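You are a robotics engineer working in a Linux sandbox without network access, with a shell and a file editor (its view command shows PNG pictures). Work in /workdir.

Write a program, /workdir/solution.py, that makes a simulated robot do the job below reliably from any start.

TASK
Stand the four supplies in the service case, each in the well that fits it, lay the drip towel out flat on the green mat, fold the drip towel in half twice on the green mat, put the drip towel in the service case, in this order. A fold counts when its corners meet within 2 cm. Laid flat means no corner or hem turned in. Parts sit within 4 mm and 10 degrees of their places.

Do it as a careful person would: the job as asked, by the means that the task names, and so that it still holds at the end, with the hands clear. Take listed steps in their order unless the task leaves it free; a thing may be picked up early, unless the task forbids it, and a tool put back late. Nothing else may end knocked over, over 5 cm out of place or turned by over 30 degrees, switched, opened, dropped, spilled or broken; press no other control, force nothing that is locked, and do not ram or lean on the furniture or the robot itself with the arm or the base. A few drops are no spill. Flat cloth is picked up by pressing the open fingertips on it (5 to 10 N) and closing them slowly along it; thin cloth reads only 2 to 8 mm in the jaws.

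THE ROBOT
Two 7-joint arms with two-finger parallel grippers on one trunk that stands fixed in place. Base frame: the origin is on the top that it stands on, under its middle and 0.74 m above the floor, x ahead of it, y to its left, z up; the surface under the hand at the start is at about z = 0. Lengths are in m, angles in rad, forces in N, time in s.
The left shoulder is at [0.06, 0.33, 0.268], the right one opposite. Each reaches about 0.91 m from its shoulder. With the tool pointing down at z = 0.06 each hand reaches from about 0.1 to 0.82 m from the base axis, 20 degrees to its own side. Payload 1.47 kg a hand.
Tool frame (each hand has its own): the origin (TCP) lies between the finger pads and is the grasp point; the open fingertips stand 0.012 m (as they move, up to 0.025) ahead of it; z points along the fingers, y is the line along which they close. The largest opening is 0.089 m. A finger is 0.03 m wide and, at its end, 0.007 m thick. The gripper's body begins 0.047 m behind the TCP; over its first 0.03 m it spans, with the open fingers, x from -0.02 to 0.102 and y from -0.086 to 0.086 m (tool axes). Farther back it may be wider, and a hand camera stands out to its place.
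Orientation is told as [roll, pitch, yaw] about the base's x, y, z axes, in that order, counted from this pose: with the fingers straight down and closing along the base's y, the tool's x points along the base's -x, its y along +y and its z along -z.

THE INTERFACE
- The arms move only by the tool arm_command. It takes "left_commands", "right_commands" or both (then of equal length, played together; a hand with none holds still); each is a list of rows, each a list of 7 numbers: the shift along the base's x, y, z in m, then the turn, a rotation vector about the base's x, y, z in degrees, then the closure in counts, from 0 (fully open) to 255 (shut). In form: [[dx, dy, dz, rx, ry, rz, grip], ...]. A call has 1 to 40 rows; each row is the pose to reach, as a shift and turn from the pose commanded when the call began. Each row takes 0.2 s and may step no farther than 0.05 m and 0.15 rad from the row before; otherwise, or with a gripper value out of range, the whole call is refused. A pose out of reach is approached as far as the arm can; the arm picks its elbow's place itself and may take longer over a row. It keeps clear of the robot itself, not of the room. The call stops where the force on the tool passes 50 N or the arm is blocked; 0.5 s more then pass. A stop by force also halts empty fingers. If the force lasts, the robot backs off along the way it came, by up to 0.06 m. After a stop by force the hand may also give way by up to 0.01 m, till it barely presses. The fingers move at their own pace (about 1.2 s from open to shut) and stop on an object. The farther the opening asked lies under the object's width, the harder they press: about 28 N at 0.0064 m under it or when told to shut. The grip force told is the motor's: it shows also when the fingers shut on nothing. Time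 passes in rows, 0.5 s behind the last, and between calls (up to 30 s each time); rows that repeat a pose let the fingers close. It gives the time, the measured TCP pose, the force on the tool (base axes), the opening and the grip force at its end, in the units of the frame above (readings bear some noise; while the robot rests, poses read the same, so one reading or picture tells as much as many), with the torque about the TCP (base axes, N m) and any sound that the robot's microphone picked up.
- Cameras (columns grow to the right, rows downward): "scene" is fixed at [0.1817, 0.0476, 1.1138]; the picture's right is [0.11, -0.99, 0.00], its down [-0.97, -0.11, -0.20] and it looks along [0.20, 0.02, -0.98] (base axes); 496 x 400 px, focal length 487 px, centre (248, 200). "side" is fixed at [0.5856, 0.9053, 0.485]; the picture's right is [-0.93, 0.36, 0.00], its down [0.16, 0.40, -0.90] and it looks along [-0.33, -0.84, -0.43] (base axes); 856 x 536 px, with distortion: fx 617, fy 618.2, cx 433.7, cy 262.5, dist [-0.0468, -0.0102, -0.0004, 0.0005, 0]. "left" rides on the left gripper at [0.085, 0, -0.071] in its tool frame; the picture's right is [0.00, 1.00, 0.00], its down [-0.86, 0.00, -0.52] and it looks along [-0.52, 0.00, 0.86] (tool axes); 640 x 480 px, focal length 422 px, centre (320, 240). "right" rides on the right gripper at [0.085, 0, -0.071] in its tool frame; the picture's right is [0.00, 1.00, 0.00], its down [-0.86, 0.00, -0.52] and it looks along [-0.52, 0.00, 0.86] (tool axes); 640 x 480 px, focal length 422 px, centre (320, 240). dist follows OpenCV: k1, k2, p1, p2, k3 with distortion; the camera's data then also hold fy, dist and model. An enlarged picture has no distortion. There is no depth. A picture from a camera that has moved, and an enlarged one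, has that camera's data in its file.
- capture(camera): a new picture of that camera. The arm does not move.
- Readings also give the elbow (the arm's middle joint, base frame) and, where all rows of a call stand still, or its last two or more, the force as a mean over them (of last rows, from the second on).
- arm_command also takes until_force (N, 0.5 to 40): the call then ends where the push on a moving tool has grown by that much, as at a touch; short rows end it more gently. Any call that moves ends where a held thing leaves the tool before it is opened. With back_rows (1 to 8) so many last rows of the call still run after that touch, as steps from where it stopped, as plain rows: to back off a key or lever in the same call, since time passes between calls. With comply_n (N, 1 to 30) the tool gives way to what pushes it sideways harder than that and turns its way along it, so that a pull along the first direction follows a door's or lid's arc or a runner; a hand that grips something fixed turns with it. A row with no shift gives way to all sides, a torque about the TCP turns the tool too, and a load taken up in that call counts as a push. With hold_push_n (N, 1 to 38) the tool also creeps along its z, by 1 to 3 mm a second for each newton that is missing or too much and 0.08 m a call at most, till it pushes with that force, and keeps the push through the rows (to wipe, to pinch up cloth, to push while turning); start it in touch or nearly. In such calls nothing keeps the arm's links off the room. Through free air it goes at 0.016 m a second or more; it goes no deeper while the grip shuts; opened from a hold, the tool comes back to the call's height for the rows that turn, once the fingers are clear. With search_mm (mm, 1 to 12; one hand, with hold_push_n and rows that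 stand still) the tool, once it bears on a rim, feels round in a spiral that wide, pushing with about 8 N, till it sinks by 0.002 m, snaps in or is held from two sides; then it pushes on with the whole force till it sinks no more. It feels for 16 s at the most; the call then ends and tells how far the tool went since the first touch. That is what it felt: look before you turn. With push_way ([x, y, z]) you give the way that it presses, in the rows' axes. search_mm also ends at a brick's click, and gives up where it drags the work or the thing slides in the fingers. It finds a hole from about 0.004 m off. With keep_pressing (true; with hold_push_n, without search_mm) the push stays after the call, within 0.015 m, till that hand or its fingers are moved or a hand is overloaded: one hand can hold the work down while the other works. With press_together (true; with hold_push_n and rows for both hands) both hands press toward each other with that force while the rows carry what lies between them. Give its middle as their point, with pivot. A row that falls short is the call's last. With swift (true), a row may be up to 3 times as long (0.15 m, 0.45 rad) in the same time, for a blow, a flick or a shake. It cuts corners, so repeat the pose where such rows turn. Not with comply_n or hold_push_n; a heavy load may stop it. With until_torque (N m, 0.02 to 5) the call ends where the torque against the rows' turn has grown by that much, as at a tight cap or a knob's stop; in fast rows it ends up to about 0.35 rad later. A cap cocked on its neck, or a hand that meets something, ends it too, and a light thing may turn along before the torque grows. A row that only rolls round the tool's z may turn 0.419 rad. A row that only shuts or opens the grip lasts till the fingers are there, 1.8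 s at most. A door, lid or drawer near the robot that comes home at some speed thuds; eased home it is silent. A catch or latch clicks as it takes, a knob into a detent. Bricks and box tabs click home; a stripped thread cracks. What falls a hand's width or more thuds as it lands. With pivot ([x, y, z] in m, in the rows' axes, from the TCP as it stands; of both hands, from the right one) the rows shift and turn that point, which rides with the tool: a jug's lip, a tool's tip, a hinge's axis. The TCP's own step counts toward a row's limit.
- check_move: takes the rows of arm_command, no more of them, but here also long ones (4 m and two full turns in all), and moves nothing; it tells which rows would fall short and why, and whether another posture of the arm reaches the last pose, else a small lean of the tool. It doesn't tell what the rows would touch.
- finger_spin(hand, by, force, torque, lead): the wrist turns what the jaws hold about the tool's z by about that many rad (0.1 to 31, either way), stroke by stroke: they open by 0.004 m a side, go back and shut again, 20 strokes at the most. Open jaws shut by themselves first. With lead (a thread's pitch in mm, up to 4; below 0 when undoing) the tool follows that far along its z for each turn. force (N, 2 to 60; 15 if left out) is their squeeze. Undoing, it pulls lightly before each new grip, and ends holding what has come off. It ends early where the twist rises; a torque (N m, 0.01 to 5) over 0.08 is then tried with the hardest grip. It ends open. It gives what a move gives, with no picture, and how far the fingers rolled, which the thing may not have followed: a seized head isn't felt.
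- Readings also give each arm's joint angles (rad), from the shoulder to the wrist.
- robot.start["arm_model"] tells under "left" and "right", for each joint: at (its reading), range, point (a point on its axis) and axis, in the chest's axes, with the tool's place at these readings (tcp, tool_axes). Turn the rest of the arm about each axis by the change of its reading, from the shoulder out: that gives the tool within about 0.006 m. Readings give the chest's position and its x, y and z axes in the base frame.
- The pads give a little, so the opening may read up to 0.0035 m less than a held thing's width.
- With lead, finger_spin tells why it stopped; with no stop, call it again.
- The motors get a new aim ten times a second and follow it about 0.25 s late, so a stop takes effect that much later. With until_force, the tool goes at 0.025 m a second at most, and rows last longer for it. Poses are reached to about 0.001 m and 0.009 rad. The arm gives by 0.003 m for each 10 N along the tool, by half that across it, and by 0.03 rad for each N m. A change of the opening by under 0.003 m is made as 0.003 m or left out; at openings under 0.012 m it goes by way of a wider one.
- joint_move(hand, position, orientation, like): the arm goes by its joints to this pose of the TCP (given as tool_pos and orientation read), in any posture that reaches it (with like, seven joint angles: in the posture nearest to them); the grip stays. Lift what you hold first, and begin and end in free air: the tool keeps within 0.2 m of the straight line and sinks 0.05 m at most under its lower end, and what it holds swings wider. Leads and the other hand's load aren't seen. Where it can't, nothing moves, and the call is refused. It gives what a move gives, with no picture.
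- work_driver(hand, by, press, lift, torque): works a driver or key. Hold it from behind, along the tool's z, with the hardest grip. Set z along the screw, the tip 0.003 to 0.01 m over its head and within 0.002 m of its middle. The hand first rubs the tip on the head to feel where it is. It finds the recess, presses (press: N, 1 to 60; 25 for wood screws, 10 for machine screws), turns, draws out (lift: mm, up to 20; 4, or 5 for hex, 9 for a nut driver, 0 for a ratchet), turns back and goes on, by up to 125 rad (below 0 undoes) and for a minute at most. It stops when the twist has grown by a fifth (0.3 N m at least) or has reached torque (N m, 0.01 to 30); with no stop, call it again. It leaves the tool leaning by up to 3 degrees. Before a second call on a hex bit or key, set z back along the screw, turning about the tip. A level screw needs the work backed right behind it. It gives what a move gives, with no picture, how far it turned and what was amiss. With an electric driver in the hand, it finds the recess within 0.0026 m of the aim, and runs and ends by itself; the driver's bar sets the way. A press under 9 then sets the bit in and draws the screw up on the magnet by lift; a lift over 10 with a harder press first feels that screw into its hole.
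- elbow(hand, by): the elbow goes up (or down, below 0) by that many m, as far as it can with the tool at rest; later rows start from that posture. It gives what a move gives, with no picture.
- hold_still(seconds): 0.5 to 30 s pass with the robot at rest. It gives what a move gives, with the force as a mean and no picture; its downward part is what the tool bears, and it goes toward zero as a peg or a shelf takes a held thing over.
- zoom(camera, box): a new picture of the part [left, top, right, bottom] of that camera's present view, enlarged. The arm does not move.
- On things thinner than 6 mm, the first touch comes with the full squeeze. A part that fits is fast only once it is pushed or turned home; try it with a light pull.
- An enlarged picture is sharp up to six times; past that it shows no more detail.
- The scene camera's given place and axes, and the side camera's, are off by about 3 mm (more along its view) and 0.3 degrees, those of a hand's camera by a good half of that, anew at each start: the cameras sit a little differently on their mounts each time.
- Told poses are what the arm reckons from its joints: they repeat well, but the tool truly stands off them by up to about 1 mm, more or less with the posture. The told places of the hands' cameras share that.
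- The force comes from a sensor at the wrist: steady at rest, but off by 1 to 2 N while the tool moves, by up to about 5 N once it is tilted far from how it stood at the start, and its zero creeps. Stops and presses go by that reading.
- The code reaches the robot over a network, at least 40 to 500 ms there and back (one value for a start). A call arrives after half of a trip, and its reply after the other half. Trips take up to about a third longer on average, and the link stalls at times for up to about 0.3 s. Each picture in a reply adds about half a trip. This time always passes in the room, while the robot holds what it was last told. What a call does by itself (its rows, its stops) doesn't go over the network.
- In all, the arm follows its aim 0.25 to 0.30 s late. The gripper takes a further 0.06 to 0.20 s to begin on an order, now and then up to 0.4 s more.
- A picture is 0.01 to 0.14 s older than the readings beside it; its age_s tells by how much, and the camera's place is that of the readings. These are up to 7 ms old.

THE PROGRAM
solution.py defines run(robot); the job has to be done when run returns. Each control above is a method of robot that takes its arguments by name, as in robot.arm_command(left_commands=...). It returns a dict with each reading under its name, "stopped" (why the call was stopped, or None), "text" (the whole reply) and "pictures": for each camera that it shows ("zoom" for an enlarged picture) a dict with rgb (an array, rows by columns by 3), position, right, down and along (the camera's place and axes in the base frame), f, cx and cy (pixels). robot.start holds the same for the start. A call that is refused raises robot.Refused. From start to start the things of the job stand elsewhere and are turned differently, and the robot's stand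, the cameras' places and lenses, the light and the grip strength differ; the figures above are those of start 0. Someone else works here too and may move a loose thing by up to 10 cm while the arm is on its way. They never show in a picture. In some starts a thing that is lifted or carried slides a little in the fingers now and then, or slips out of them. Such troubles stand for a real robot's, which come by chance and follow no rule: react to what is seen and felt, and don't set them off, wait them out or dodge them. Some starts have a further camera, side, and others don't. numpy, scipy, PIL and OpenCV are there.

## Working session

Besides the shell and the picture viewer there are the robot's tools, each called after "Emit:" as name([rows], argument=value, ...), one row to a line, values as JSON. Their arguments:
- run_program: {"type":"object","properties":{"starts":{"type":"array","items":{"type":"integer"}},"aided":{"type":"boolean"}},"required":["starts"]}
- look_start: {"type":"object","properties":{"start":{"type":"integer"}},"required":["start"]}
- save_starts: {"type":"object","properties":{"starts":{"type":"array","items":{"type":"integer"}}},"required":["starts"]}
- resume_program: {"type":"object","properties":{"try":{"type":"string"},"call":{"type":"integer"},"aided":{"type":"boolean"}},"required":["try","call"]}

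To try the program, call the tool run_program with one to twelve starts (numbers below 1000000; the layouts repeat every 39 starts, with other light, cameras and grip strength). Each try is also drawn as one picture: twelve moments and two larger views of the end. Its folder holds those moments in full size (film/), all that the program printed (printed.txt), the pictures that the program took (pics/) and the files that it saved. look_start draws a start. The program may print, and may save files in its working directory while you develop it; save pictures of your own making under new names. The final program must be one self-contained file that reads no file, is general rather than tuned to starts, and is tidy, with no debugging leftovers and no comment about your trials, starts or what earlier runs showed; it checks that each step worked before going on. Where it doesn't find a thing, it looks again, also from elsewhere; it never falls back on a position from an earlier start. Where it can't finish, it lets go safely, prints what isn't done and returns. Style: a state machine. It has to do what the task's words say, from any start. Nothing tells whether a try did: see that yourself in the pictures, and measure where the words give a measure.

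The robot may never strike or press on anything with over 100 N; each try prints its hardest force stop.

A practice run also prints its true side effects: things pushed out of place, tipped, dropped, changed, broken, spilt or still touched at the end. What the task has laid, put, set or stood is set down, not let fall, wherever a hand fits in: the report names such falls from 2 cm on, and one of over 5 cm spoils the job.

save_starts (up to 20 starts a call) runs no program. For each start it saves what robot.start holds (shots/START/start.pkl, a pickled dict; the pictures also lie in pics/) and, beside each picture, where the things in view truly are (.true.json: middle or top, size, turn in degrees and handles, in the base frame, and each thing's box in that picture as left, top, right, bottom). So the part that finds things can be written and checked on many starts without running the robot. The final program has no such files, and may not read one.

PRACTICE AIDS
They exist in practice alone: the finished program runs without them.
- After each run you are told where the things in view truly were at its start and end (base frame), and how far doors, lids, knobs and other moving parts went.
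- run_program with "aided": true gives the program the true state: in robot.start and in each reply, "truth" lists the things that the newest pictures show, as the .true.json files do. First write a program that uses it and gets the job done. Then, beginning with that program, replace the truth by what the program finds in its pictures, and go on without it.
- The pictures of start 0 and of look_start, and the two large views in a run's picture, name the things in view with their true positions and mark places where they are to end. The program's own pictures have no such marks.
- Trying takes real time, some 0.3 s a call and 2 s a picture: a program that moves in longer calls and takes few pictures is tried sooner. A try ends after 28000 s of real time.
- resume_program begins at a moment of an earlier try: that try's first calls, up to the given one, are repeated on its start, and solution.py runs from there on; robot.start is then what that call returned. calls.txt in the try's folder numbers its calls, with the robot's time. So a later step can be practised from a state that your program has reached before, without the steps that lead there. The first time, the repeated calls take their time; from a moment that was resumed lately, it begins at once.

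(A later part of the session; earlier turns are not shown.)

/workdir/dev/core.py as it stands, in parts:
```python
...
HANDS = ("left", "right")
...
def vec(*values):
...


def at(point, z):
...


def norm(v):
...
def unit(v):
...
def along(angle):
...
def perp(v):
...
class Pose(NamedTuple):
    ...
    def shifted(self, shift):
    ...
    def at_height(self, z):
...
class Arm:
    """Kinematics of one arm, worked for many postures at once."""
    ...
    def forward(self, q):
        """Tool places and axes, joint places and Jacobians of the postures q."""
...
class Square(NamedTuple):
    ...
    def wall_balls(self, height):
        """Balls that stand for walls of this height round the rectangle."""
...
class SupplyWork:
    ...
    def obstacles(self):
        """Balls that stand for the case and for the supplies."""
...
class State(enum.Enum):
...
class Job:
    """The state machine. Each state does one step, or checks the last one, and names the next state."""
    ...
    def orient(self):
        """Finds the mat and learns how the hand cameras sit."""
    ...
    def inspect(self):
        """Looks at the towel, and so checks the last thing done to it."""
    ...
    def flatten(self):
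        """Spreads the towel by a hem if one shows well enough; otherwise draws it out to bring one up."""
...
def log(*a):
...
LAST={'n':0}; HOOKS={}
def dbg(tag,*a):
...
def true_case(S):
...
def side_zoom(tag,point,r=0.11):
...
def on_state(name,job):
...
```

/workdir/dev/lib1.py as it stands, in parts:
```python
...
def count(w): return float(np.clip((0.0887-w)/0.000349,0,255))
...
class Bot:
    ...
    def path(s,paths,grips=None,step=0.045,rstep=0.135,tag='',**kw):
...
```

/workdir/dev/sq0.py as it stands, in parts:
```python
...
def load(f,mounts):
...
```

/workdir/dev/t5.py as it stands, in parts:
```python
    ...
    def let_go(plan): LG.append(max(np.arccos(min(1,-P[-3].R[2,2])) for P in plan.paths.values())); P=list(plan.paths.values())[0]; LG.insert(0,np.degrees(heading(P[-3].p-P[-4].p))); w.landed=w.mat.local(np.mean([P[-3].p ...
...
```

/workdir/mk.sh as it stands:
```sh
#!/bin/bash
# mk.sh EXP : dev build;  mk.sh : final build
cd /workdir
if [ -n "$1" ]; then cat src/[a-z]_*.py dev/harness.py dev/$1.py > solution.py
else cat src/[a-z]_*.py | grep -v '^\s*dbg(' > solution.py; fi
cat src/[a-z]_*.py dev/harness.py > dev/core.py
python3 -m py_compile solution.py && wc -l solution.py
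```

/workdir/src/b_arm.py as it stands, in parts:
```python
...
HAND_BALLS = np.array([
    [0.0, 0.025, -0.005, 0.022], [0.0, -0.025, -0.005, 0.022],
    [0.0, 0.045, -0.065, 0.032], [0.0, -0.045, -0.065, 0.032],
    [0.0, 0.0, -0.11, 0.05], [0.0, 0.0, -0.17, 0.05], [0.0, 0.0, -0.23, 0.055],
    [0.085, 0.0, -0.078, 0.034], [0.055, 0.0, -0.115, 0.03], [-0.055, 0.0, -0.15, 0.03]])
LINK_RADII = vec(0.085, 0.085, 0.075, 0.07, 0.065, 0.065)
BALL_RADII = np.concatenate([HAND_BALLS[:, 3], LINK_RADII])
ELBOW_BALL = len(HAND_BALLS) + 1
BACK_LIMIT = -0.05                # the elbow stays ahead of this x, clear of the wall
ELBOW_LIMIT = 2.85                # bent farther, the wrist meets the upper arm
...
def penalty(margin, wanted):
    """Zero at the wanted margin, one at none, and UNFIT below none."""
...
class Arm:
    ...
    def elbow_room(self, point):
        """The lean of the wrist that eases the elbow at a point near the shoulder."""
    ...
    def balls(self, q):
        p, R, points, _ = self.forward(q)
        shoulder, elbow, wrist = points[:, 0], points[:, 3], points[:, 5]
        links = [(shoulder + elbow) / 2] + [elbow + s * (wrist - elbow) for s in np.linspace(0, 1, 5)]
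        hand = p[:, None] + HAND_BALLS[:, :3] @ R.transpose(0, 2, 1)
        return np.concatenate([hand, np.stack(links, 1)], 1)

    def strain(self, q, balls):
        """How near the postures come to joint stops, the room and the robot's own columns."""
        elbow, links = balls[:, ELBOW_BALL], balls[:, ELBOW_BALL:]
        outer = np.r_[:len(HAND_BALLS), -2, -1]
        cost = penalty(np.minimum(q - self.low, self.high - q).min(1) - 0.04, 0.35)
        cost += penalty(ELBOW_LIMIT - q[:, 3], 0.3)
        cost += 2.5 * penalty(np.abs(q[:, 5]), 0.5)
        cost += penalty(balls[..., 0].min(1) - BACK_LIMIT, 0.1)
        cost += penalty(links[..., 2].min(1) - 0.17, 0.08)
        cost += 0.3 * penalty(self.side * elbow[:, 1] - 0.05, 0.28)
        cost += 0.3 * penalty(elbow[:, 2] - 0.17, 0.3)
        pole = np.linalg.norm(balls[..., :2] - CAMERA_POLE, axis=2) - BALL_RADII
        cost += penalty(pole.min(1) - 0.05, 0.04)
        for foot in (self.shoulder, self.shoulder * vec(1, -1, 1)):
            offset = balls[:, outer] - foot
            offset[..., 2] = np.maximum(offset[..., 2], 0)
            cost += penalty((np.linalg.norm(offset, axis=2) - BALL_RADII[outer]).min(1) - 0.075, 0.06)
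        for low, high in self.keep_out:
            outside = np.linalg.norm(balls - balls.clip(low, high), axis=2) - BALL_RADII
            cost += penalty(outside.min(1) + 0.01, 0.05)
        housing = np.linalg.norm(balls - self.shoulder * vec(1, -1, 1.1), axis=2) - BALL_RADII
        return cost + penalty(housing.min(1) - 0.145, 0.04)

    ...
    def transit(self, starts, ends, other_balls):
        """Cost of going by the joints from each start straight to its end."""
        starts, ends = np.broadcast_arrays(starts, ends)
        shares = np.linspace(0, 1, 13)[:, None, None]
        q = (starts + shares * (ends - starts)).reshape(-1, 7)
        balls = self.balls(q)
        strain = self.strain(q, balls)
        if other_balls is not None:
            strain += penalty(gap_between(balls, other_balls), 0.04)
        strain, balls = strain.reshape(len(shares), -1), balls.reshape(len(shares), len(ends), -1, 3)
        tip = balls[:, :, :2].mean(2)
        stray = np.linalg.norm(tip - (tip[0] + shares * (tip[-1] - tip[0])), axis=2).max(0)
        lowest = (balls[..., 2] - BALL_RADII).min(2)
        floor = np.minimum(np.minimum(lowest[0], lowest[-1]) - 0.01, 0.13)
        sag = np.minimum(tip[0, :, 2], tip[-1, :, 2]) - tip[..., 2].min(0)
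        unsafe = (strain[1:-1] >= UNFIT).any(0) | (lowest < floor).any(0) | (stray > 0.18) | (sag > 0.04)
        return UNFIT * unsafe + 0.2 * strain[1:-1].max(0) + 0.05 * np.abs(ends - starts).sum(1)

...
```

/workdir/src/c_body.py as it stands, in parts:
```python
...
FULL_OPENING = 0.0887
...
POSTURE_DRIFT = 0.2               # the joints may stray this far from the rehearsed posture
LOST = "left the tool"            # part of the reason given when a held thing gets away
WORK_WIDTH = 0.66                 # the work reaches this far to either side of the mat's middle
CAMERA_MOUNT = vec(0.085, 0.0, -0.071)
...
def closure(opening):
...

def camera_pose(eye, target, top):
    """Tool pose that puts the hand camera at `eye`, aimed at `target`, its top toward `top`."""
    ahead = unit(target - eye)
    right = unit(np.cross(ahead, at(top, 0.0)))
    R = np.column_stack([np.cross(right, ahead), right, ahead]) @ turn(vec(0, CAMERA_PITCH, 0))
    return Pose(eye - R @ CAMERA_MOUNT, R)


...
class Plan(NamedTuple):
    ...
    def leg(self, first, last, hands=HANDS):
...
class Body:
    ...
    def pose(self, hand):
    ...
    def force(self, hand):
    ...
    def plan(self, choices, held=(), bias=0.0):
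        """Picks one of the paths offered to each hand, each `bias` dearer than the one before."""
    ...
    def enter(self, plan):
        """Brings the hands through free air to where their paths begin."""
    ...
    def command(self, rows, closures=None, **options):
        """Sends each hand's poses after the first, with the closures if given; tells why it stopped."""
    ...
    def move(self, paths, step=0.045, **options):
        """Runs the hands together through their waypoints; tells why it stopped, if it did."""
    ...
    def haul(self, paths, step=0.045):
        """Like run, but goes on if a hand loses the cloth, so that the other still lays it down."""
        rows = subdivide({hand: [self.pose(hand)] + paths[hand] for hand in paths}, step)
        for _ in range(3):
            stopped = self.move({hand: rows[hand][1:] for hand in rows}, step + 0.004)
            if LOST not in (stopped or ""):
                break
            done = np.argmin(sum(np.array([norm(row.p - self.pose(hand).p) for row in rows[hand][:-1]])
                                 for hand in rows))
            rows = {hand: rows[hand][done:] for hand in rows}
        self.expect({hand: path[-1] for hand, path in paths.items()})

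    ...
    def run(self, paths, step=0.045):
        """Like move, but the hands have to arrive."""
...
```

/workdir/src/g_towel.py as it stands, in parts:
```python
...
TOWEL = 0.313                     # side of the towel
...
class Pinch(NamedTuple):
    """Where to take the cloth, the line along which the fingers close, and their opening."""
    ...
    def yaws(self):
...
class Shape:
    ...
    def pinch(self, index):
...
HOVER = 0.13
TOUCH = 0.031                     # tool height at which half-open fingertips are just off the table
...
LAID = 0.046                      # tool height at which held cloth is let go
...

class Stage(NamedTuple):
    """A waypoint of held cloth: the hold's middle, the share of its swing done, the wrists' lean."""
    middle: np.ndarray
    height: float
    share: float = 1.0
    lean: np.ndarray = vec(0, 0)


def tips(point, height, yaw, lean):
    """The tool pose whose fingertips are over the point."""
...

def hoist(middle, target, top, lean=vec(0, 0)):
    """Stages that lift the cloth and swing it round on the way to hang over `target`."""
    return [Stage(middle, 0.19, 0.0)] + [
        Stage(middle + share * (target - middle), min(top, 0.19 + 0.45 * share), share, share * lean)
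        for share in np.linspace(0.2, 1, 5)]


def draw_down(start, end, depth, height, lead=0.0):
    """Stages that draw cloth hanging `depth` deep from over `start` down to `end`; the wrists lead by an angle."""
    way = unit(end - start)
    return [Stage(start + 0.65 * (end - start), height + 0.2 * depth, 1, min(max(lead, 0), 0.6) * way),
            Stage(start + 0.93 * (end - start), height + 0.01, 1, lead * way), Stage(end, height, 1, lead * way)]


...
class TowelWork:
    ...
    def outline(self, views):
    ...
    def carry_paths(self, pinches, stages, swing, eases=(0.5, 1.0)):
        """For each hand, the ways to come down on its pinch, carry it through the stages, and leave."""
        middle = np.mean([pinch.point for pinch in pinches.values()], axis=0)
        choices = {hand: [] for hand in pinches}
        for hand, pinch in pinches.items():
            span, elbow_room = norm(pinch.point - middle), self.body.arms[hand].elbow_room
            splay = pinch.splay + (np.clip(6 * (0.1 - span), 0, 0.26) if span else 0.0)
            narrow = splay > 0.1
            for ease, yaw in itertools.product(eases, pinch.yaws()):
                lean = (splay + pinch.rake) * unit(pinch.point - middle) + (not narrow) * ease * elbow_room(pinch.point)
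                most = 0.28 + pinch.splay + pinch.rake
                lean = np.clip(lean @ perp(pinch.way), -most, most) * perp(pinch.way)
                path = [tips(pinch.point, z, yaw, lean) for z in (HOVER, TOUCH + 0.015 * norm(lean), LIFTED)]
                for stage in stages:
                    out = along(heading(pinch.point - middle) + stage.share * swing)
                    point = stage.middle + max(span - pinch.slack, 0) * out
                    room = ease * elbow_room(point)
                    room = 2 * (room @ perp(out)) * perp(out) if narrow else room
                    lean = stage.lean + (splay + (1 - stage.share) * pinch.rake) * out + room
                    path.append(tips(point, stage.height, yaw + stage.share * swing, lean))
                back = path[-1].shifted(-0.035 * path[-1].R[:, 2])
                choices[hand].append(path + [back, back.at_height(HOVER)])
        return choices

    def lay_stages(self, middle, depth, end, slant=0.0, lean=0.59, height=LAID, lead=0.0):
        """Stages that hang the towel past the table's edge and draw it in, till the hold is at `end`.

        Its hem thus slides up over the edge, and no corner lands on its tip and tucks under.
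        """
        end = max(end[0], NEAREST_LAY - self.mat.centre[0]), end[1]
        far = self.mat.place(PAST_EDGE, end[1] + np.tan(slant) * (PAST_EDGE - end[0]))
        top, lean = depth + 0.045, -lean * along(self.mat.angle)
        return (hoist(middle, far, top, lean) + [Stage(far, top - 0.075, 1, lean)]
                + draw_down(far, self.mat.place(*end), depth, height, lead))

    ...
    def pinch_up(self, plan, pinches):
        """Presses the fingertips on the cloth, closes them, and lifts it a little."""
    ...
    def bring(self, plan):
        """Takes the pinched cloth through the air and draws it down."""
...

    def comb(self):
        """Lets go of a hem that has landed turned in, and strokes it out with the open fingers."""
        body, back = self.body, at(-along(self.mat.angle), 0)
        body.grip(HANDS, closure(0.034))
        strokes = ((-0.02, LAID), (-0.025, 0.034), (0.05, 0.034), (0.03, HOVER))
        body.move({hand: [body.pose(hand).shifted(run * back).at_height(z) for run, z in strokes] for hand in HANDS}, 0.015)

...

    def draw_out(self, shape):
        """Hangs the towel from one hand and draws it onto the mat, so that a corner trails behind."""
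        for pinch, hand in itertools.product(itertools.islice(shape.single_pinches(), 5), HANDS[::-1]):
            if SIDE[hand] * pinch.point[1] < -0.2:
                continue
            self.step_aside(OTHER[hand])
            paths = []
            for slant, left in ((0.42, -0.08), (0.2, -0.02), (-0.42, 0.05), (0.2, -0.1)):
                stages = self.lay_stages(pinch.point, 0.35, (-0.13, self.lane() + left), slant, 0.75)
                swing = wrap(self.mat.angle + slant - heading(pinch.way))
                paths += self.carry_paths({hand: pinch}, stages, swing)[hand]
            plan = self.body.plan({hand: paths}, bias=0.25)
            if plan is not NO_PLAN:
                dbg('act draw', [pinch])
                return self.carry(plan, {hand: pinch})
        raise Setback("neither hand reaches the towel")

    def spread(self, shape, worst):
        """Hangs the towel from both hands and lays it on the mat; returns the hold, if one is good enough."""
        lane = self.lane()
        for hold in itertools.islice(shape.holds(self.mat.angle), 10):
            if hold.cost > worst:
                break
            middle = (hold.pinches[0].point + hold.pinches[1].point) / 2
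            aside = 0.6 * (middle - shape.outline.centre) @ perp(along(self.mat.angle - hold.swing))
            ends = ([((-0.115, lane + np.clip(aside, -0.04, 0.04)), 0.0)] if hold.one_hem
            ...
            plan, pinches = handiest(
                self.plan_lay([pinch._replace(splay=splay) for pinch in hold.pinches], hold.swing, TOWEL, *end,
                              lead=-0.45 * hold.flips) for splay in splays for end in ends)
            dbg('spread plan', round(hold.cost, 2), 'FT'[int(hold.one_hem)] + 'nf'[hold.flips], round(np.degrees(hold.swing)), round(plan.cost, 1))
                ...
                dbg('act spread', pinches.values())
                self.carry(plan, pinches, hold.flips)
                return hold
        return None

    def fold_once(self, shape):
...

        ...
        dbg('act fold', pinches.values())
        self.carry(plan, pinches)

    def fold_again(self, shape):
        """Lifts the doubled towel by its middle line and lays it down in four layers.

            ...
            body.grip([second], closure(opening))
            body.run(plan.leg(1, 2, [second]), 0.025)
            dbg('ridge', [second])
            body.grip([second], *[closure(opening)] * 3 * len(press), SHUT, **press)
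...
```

View /workdir/dev/m0.png

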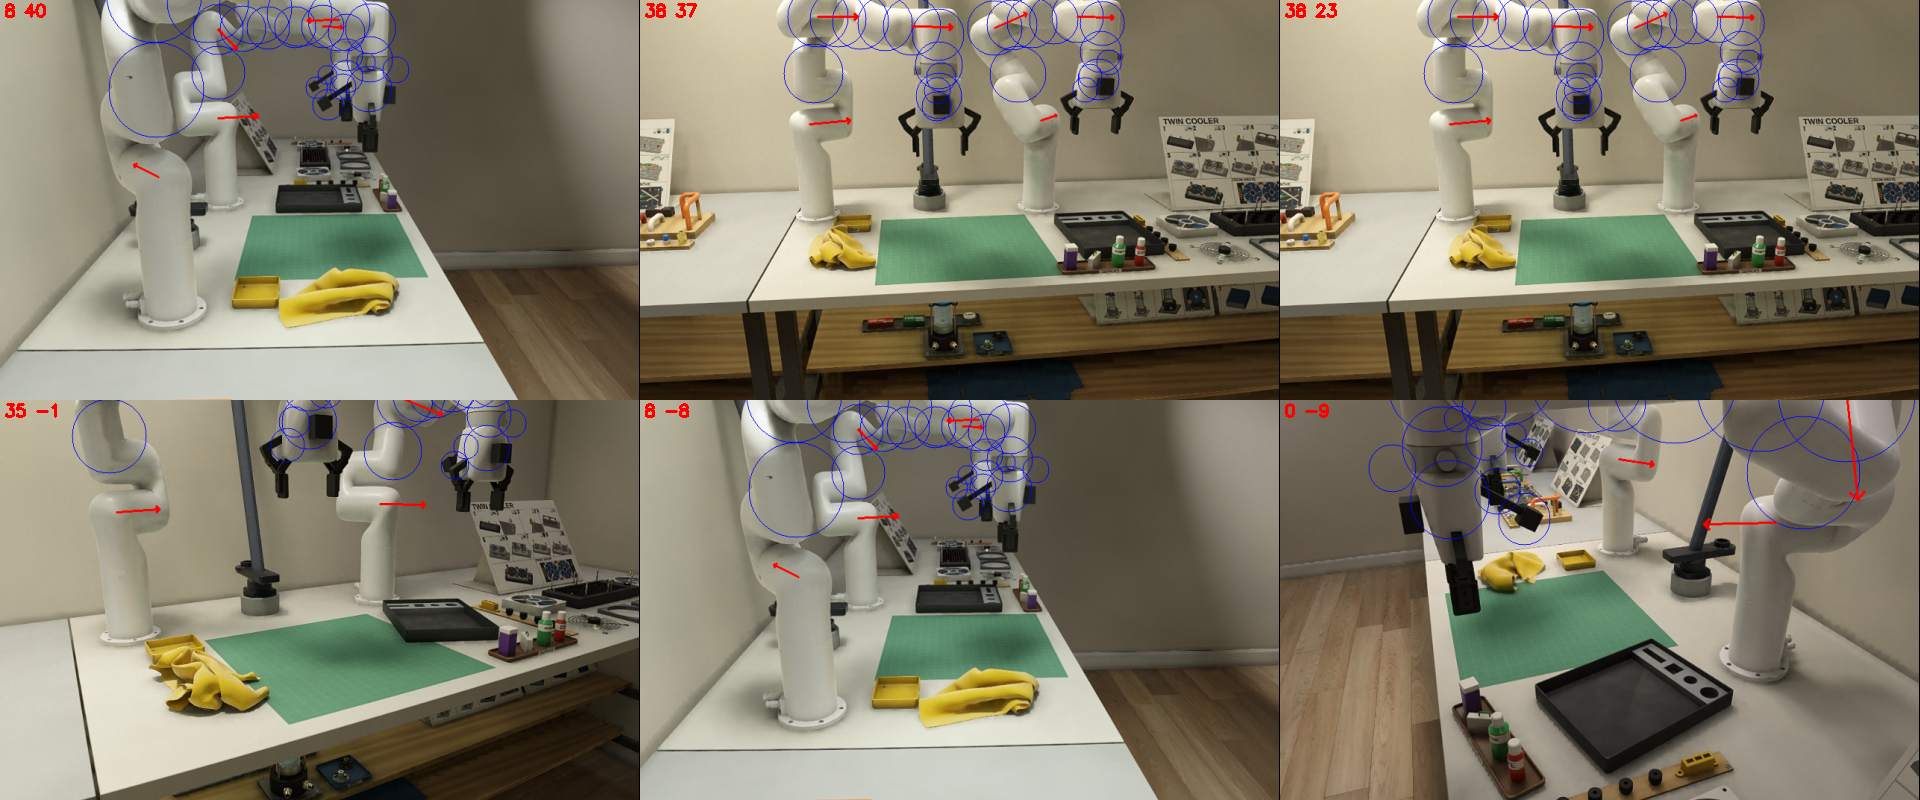

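```bash
cd /workdir; cat > dev/bl.py <<'E'
import sys,pickle; sys.path.insert(0,'/workdir/dev')
from core import *
st=pickle.load(open('/workdir/shots/10/start.pkl','rb'))
for h,my,what,q in (('left',-.037,'fore',[-2.,1.2,2.1,2.4,-0.4,1.7,-1.6]),('left',-.034,'fore',[-2,1.4,2.2,2.4,-0.6,2.2,-2.4]),('left',-.034,'fore4N',[-1.9,1.4,1.9,2.8,-0.9,1.8,0.9]),('left',.065,'upper',[-1.1,1.1,1.5,2.3,-1.1,1.3,-1.9]),
  ('left',-.185,'upper4N',[2.2,-1,-1.4,2.1,-1.4,1.4,1.4]),('left',-.185,'upper5N',[1,-1.2,-1,2,-.7,1.6,-1.4]),('left',-.085,'upper',[-1.9,1.5,2.3,2.,-0.9,1.8,-1.2]),('left',.015,'fore',[0.9,-1.3,-1.3,2.3,-1.,1.3,-1.4]),('right',0,'upper',[0.7,-1.2,-0.5,2.3,-0.8,1.,-0.5]),('right',0,'start',st['right_joint angles']),('left',0,'start',st['left_joint angles'])):
    a=Arm(h,st); q=np.array([q]); p,R,pts,J=a.forward(q); s,e,w=pts[0,[0,3,5]]; out=unit(unit(e-s)+unit(e-w))
    print(h,what,'card y',round(my+.66,3),'elbow',e,'up',pts[0,2],'axis4',J[0,3:,3],'out',out)
for S in (10,9,16,1,4):
    import glob,json
    print(S,[(t['name'],t.get('centre'),t.get('size')) for f in glob.glob(f'/workdir/shots/{S}/pics/000_*.true.json') for t in json.load(open(f))['things'] if 'card' in t['name'] or 'board' in t['name'] or 'stand' in t['name'] or 'sheet' in t['name']][:2])
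E
python3 dev/bl.py
```

```text
left fore card y 0.623 elbow [-0.008  0.588  0.399] up [-0.054  0.578  0.374] axis4 [ 0.329  0.494 -0.805] out [-0.688  0.709  0.154]
left fore card y 0.626 elbow [-0.019  0.605  0.348] up [-0.06   0.593  0.318] axis4 [ 0.478  0.37  -0.797] out [-0.676  0.734 -0.065]
left fore4N card y 0.626 elbow [0.015 0.617 0.334] up [-0.033  0.603  0.318] axis4 [ 0.254  0.257 -0.933] out [-0.488  0.866  0.106]
left upper card y 0.725 elbow [0.226 0.54  0.398] up [0.179 0.563 0.401] axis4 [ 0.142  0.435 -0.889] out [-0.022  0.899  0.437]
left upper4N card y 0.475 elbow [0.244 0.495 0.434] up [0.205 0.529 0.426] axis4 [ 0.451  0.33  -0.829] out [0.04  0.921 0.388]
left upper5N card y 0.475 elbow [-0.045  0.575  0.4  ] up [-0.087  0.56   0.374] axis4 [ 0.29   0.548 -0.784] out [-0.872  0.488  0.019]
left upper card y 0.575 elbow [0.003 0.617 0.324] up [-0.034  0.607  0.289] axis4 [ 0.614  0.265 -0.744] out [-0.67   0.673 -0.313]
left fore card y 0.675 elbow [-0.073  0.58   0.36 ] up [-0.115  0.551  0.346] axis4 [ 0.049  0.368 -0.928] out [-0.884  0.449  0.131]
right upper card y 0.66 elbow [-0.12  -0.514  0.417] up [-0.149 -0.506  0.374] axis4 [-0.432  0.783  0.447] out [-0.881 -0.473 -0.024]
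right start card y 0.66 elbow [ 0.08  -0.321  0.565] up [ 0.034 -0.346  0.559] axis4 [-0.483  0.876  0.005] out [-0.534 -0.299  0.791]
left start card y 0.66 elbow [0.023 0.377 0.56 ] up [-0.023  0.395  0.541] axis4 [ 0.394  0.914 -0.098] out [-0.672  0.359  0.648]
10 []
9 []
16 []
1 []
4 []
```

```bash
cd /workdir; cp -r src dev/src_bak_ctx10
python3 - <<'E'
import re
def sub(f,a,b,n=1):
    s=open(f).read(); assert s.count(a)>=1,(f,a); open(f,'w').write(s.replace(a,b) if n==0 else s.replace(a,b,n))
f='src/b_arm.py'
sub(f,'LINK_RADII = vec(0.085, 0.085, 0.075, 0.07, 0.065, 0.065)','LINK_RADII = vec(0.085, 0.06, 0.065, 0.085, 0.075, 0.07, 0.065, 0.065)')
sub(f,'ELBOW_BALL = len(HAND_BALLS) + 1','ELBOW_BALL = len(HAND_BALLS) + 3')
sub(f,'BACK_LIMIT = -0.05                # the elbow stays ahead of this x, clear of the wall','BACK_LIMIT = -0.135               # the arms stay ahead of this x, clear of the wall')
sub(f,'''        p, R, points, _ = self.forward(q)
        shoulder, elbow, wrist = points[:, 0], points[:, 3], points[:, 5]
        links = [(shoulder + elbow) / 2] + [elbow + s * (wrist - elbow) for s in np.linspace(0, 1, 5)]
''','''        """Middles of the balls that cover the hand, the upper arm, the elbow's housing and the forearm."""
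        p, R, points, J = self.forward(q)
        shoulder, elbow, wrist = points[:, 0], points[:, 3], points[:, 5]
        links = [(shoulder + elbow) / 2, points[:, 2], elbow + 0.07 * J[:, 3:, 3]]
        links += [elbow + share * (wrist - elbow) for share in np.linspace(0, 1, 5)]
''')
sub(f,'cost += penalty(balls[..., 0].min(1) - BACK_LIMIT, 0.1)','cost += penalty((balls[..., 0] - BALL_RADII).min(1) - BACK_LIMIT, 0.1)')
sub(f,'cost += penalty(outside.min(1) + 0.01, 0.05)','cost += 3 * penalty(outside.min(1), 0.07)')
sub(f,'(stray > 0.18) | (sag > 0.04)','(stray > 0.17) | (sag > 0.03)')
f='src/c_body.py'
sub(f,'''LOST = "left the tool"            # part of the reason given when a held thing gets away
''','''HARMLESS = ("left the tool", "passed its limit")      # stops that held cloth may bring about
''')
sub(f,'''        """Like run, but goes on if a hand loses the cloth, so that the other still lays it down."""''',
'''        """Like run, but goes on after a slip or a passing jolt, so that the cloth is still laid down."""''')
sub(f,'''            if LOST not in (stopped or ""):
                break
''','''            if not any(word in (stopped or "") for word in HARMLESS) or max(norm(self.force(hand)) for hand in HANDS) > 10:
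                break
''')
f='src/g_towel.py'
sub(f,'''            body.run(plan.leg(1, 2, [second]), 0.025)
''','''            body.haul(plan.leg(1, 2, [second]), 0.025)
''')
sub(f,'''    """A waypoint of held cloth: the hold's middle, the share of its swing done, the wrists' lean."""''',
'''    """A waypoint of held cloth: the hold's middle, the share of its swing done, the wrists' lean, the hands' spread."""''')
sub(f,'''    lean: np.ndarray = vec(0, 0)

''','''    lean: np.ndarray = vec(0, 0)
    stretch: float = 0.0

''')
sub(f,'def draw_down(start, end, depth, height, lead=0.0):','def draw_down(start, end, depth, height=LAID, lead=0.0, stretch=0.0):')
sub(f,'Stage(end, height, 1, lead * way)]','Stage(end, height, 1, lead * way, stretch)]')
sub(f,'max(span - pinch.slack, 0) * out','max(span - pinch.slack + stage.stretch, 0) * out')
sub(f,'slant=0.0, lean=0.59, height=LAID, lead=0.0):','slant=0.0, lean=0.59, **landing):')
sub(f,'depth, height, lead))','depth, **landing))')
s=open(f).read()
a=s.index('    def comb(self):'); b=s.index('    def draw_out(')
s=s[:a]+'''    def turn_out(self):
        """Strokes out the hem that the hands have just laid; in each, one finger pins the cloth and the other sweeps."""
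        body, way = self.body, along(self.mat.angle)
        choices = {}
        for hand in HANDS:
            pin = body.pose(hand).p[:2] + V['pin'] * way
            lean = np.clip(body.arms[hand].elbow_room(pin) @ perp(way), -0.28, 0.28) * perp(way)
            choices[hand] = [[tips(pin - run * way, z, yaw, lean + tilt * way) for run, z in
                              ((0, HOVER), (0, TOUCH + 0.002 + 0.015 * norm(lean)), (0.044, 0.02), (0.044, HOVER))]
                             for tilt in (0.0, 0.12) for yaw in Pinch(pin, way, 0).yaws()]
        body.enter(plan := body.plan(choices, bias=0.5))
        body.grips.update(dict.fromkeys(HANDS, closure(0.008)))
        body.move(plan.leg(1, 2), 0.025)
        dbg('pinned')
        openings = [0.008] * 4 + list(np.linspace(0.008, FULL_OPENING, 11)) + [FULL_OPENING]
        rows = {hand: [body.pose(hand).shifted(at(-way * (opening - 0.008) / 2, finger_reach(opening) - finger_reach(0.008)))
                       for opening in openings[:1] + openings] for hand in HANDS}
        body.command(rows, [closure(opening) for opening in openings], hold_push_n=V['force'])
        dbg('swept')
        body.move({hand: [body.pose(hand).at_height(HOVER)] for hand in HANDS}, 0.03)

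    def carry(self, plan, pinches):
        self.body.enter(plan)
        self.pinch_up(plan, pinches)
        self.bring(plan)
        self.let_go(plan)

'''+s[b:]
s=s.replace('''                              lead=-0.45 * hold.flips) for splay''','''                              height=V['h'], stretch=V['stretch']) for splay''')
s=s.replace('''                self.carry(plan, pinches, hold.flips)
''','''                self.carry(plan, pinches)
                if hold.one_hem and (hold.flips or V['iron']):
                    self.turn_out()
''')
s=s.replace('''class Stage(NamedTuple):''','''V = dict(pin=0.045, force=3.0, h=0.04, stretch=0.0, iron=False)


class Stage(NamedTuple):''')
open(f,'w').write(s)
f='src/c_body.py'
sub(f,'''def camera_pose(''','''def finger_reach(opening):
    """How far the fingertips stand ahead of the tool's origin; they move on an arc."""
    return np.sqrt(0.055 ** 2 - (opening / 2 - 0.0088) ** 2) - 0.03


def camera_pose(''')
E
cat dev/t5.py | head -60; cat dev/exp20.py | head -40
```

```text
from fake import *
import sys
COST=[]
core.dbg=lambda t,*a:(COST.append(a[0]) if t=="enter" else print(t,*a) if t=="spread plan" and os.environ.get("D") else None)
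def poly(pts):
    blob=np.zeros(MAP_SHAPE,np.uint8); cv2.fillPoly(blob,[((pts-MAP_CORNER)/MAP_CELL)[:,::-1].astype(np.int32)],1); return Shape(Outline(blob),lambda p:np.full(p.shape[:-1],0.002))
def sq(c,a,b_,ang): return poly(Square(c,ang,vec(a,b_)).corners())
core.calibrate=lambda l,m:({h:np.zeros(6) for h in HANDS},m)
STEPS=sys.argv[1].split(',')
for S in map(int,sys.argv[2:]):
    rng=np.random.default_rng()
    R=Fake(S); b=Body(R); w=TowelWork(b); R.verbose=bool(os.environ.get("V")); R.held=0.004
    w.mat=true_mat(S); core.find_mat=lambda v:w.mat; b.keep_near(w.mat.centre)
    sw=SupplyWork(b); c=true_case(S); sw.case=upright(at(c.place(*-CASE_MIDDLE),0),c.angle); sw.things={s.name:Thing(s.model,s.well(sw.case)) for s in SUPPLIES}
    b.obstacles.update(sw.obstacles()); b.obstacles['scrap']=Square(w.mat.place(-0.16,-0.285),0,SCRAP_TRAY).wall_balls(0.025)
    tw=true0(S,'drip towel'); o=poly(np.array(tw[0]['corners'])[:,:2]) if tw else sq(w.mat.place(0.05,-0.3),0.2,0.13,0.2)
    b.pictures=lambda h:[None]*len(h)
    if os.environ.get('D'): diagnose(b)
    rem=max(0,-0.12-w.mat.place(0,w.lane())[1]); out=[]; ol=w.let_go; LG=[]
    def let_go(plan): LG.append(max(np.arccos(min(1,-P[-3].R[2,2])) for P in plan.paths.values())); P=list(plan.paths.values())[0]; LG.insert(0,np.degrees(heading(P[-3].p-P[-4].p))); w.landed=w.mat.local(np.mean([P[-3].p[:2] for P in plan.paths.values()],0))[1]; ol(plan)
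    w.let_go=let_go
    def step(name,f):
        if name not in STEPS and STEPS!=['all']: return
        try:
            if name!='cal': w.watch(w.mat.place(0,-0.25) if name=='draw' else w.mat.centre)
            t0=time.time(); n=len(COST); r=f(); out.append(f"{name} {max(COST[n:]+[0]):.1f}/{time.time()-t0:.0f}s"+(' NONE' if r is None and name[:2]=='sp' else '')+(f' lean {LG[-1]:.2f} hd {LG[0]:.0f} y{w.landed:.2f}' if name in('f2','stow') else ''))
        except Setback as e: out.append(f'{name} FAIL {e}')
    step('cal',lambda:w.align_cameras(None))
    step('draw',lambda:w.draw_out(o))
    h=w.mat.place(-0.13,-0.1); d=along(0.42); n=perp(d)
    cone=poly(np.array([h,h+0.27*d-0.1*n,h+0.37*d,h+0.27*d+0.1*n])); cone.costs[(cone.points-h)@d<0.27]=9; cone.costs[(cone.points-h)@d>0.27]*=0.3
    step('spV',lambda:w.spread(cone,9))
    step('spread',lambda:w.spread(sq(w.mat.place(0.04,-0.03),.31,.31,rng.uniform(-0.6,0.6)),3))
    step('f1',lambda:w.fold_once(sq(w.mat.place(0.02,w.lane()),.31,.31,rng.normal(0,0.05))))
    step('f2',lambda:w.fold_again(sq(w.mat.place(0.01-0.35*rem,w.lane()),.155,.31,rng.normal(-1.6*rem,0.04))))
    step('stow',lambda:w.stow(sq(w.mat.place(0.09,w.landed),.16,.16,rng.normal(0,0.04)),sw.compartment(),0.021))
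    print(S,' | '.join(out),flush=True)
def experiment(spy,S):
    LAST['S']=S%39; V=next_variant(S); log('variant',V); F2.update(V.get('F2',{}))
    job=Job(spy); w=job.towel; old=w.bring
    def bring(plan):
        if SPY.tag not in('foldagain','stow'): return old(plan)
        b=job.body; mid=lambda:np.mean([b.pose(h).p for h in plan.paths],0)
        side_zoom('za',mid()-0.02*UP,0.1); corners('  st a')
        b.haul(plan.leg(2,-6)); dbg('hung',list(plan.paths)); side_zoom('zb',mid()-0.09*UP,0.13); corners('  st b')
        b.haul(plan.leg(-6,-2),0.03); side_zoom('zc',at(mid(),0.02)+vec(0.04,0,0),0.11); corners('  st c')
    w.bring=bring
    oldsurvey=job.supplies.survey
    def survey(*a): oldsurvey(*a); sup_truth(job)
    job.supplies.survey=survey
    oldstates=job.states
    def states():
        d=oldstates()
        if job.visits[State.FOLD_AGAIN]>=1 and job.folds is None or job.visits[State.FLATTEN]>7: d[State.FLATTEN]=(None,None,0)
        return d
    job.states=states
    job.run()
```

```bash
cd /workdir; python3 - <<'E'
def sub(f,a,b,n=1):
    s=open(f).read(); assert s.count(a)>=1,(f,a); open(f,'w').write(s.replace(a,b) if n==0 else s.replace(a,b,n))
f='src/g_towel.py'
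sub(f,'''        rows = {hand: [body.pose(hand).shifted(at(-way * (opening - 0.008) / 2, finger_reach(opening) - finger_reach(0.008)))
                       for opening in openings[:1] + openings] for hand in HANDS}
''','''        rows = {hand: pinning(body.pose(hand), -way, openings) for hand in HANDS}
''')
sub(f,'''def hoist(''','''def pinning(pose, way, openings):
    """The pose, and the poses that keep the rear fingertip in its place while the other one opens along `way`."""
    sense = np.sign(pose.R[:2, 1] @ way)
    return [pose] + [pose.shifted(pose.R @ vec(0, sense * (opening - openings[0]) / 2,
                                               finger_reach(openings[0]) - finger_reach(opening))) for opening in openings]


def hoist(''')
E
cat > dev/exp24.py <<'E'

def flat_setup(spy,S):
    LAST['S']=S%39; LAST['cams']=spy.start['pictures']; log('cams',list(LAST['cams']))
    job=Job(spy); job.body.obstacles['case']=true_case(S).wall_balls(0.03); on_state('ORIENT',job); job.orient()
    return job
def experiment(spy,S):
    global FLIP_COST
    job=flat_setup(spy,S); w=job.towel; b=job.body; rng=np.random.default_rng(S); Z={'n':0}
    def z(tag):
        if Z['n']<2 and 'side' in LAST['cams']:
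            side_zoom(tag,at(np.mean([b.pose(h).p for h in HANDS],0),0.02),0.13)
    HOOKS.update(pinned=lambda:z('zp'),swept=lambda:(z('zs'),Z.update(n=Z['n']+1)))
    while time.time()-spy.t0<1250:
        try:
            on_state('INSPECT',job); job.inspect(); job.visits[State.INSPECT]+=1; job.folds=None
            FLIP_COST=rng.choice([-0.2,0.7]) if job.shape.outline.area>0.93*TOWEL**2 else 0.0
            V.update(pin=rng.choice([0.035,0.045]),force=rng.choice([2.0,5.0]),h=rng.choice([0.036,0.046]),stretch=rng.choice([0.0,0.008,0.014]),iron=bool(rng.integers(2)))
            log('variant',{k:float(v) for k,v in V.items()})
            on_state('FLATTEN',job); job.visits[State.FLATTEN]+=1; job.flatten()
        except Setback as e: log('SETBACK',e); job.let_go()
    on_state('INSPECT',job); job.inspect()
E
./mk.sh exp24; cd dev; timeout 500 python3 t5.py spread,f1,f2 1 20 16 4 2>&1 | tail
```

```text
2169 solution.py
1 spread 2.6/3s | f1 0.7/1s | f2 5.2/5s lean 0.75 hd 180 y-0.06
20 spread 4.8/3s | f1 1.1/2s | f2 4.5/23s lean 0.56 hd -180 y0.06
16 spread 4.2/2s | f1 0.7/1s | f2 8.2/11s lean 0.75 hd 180 y0.06
4 spread 2.5/2s | f1 1.4/1s | f2 6.5/10s lean 0.74 hd 180 y0.00
```

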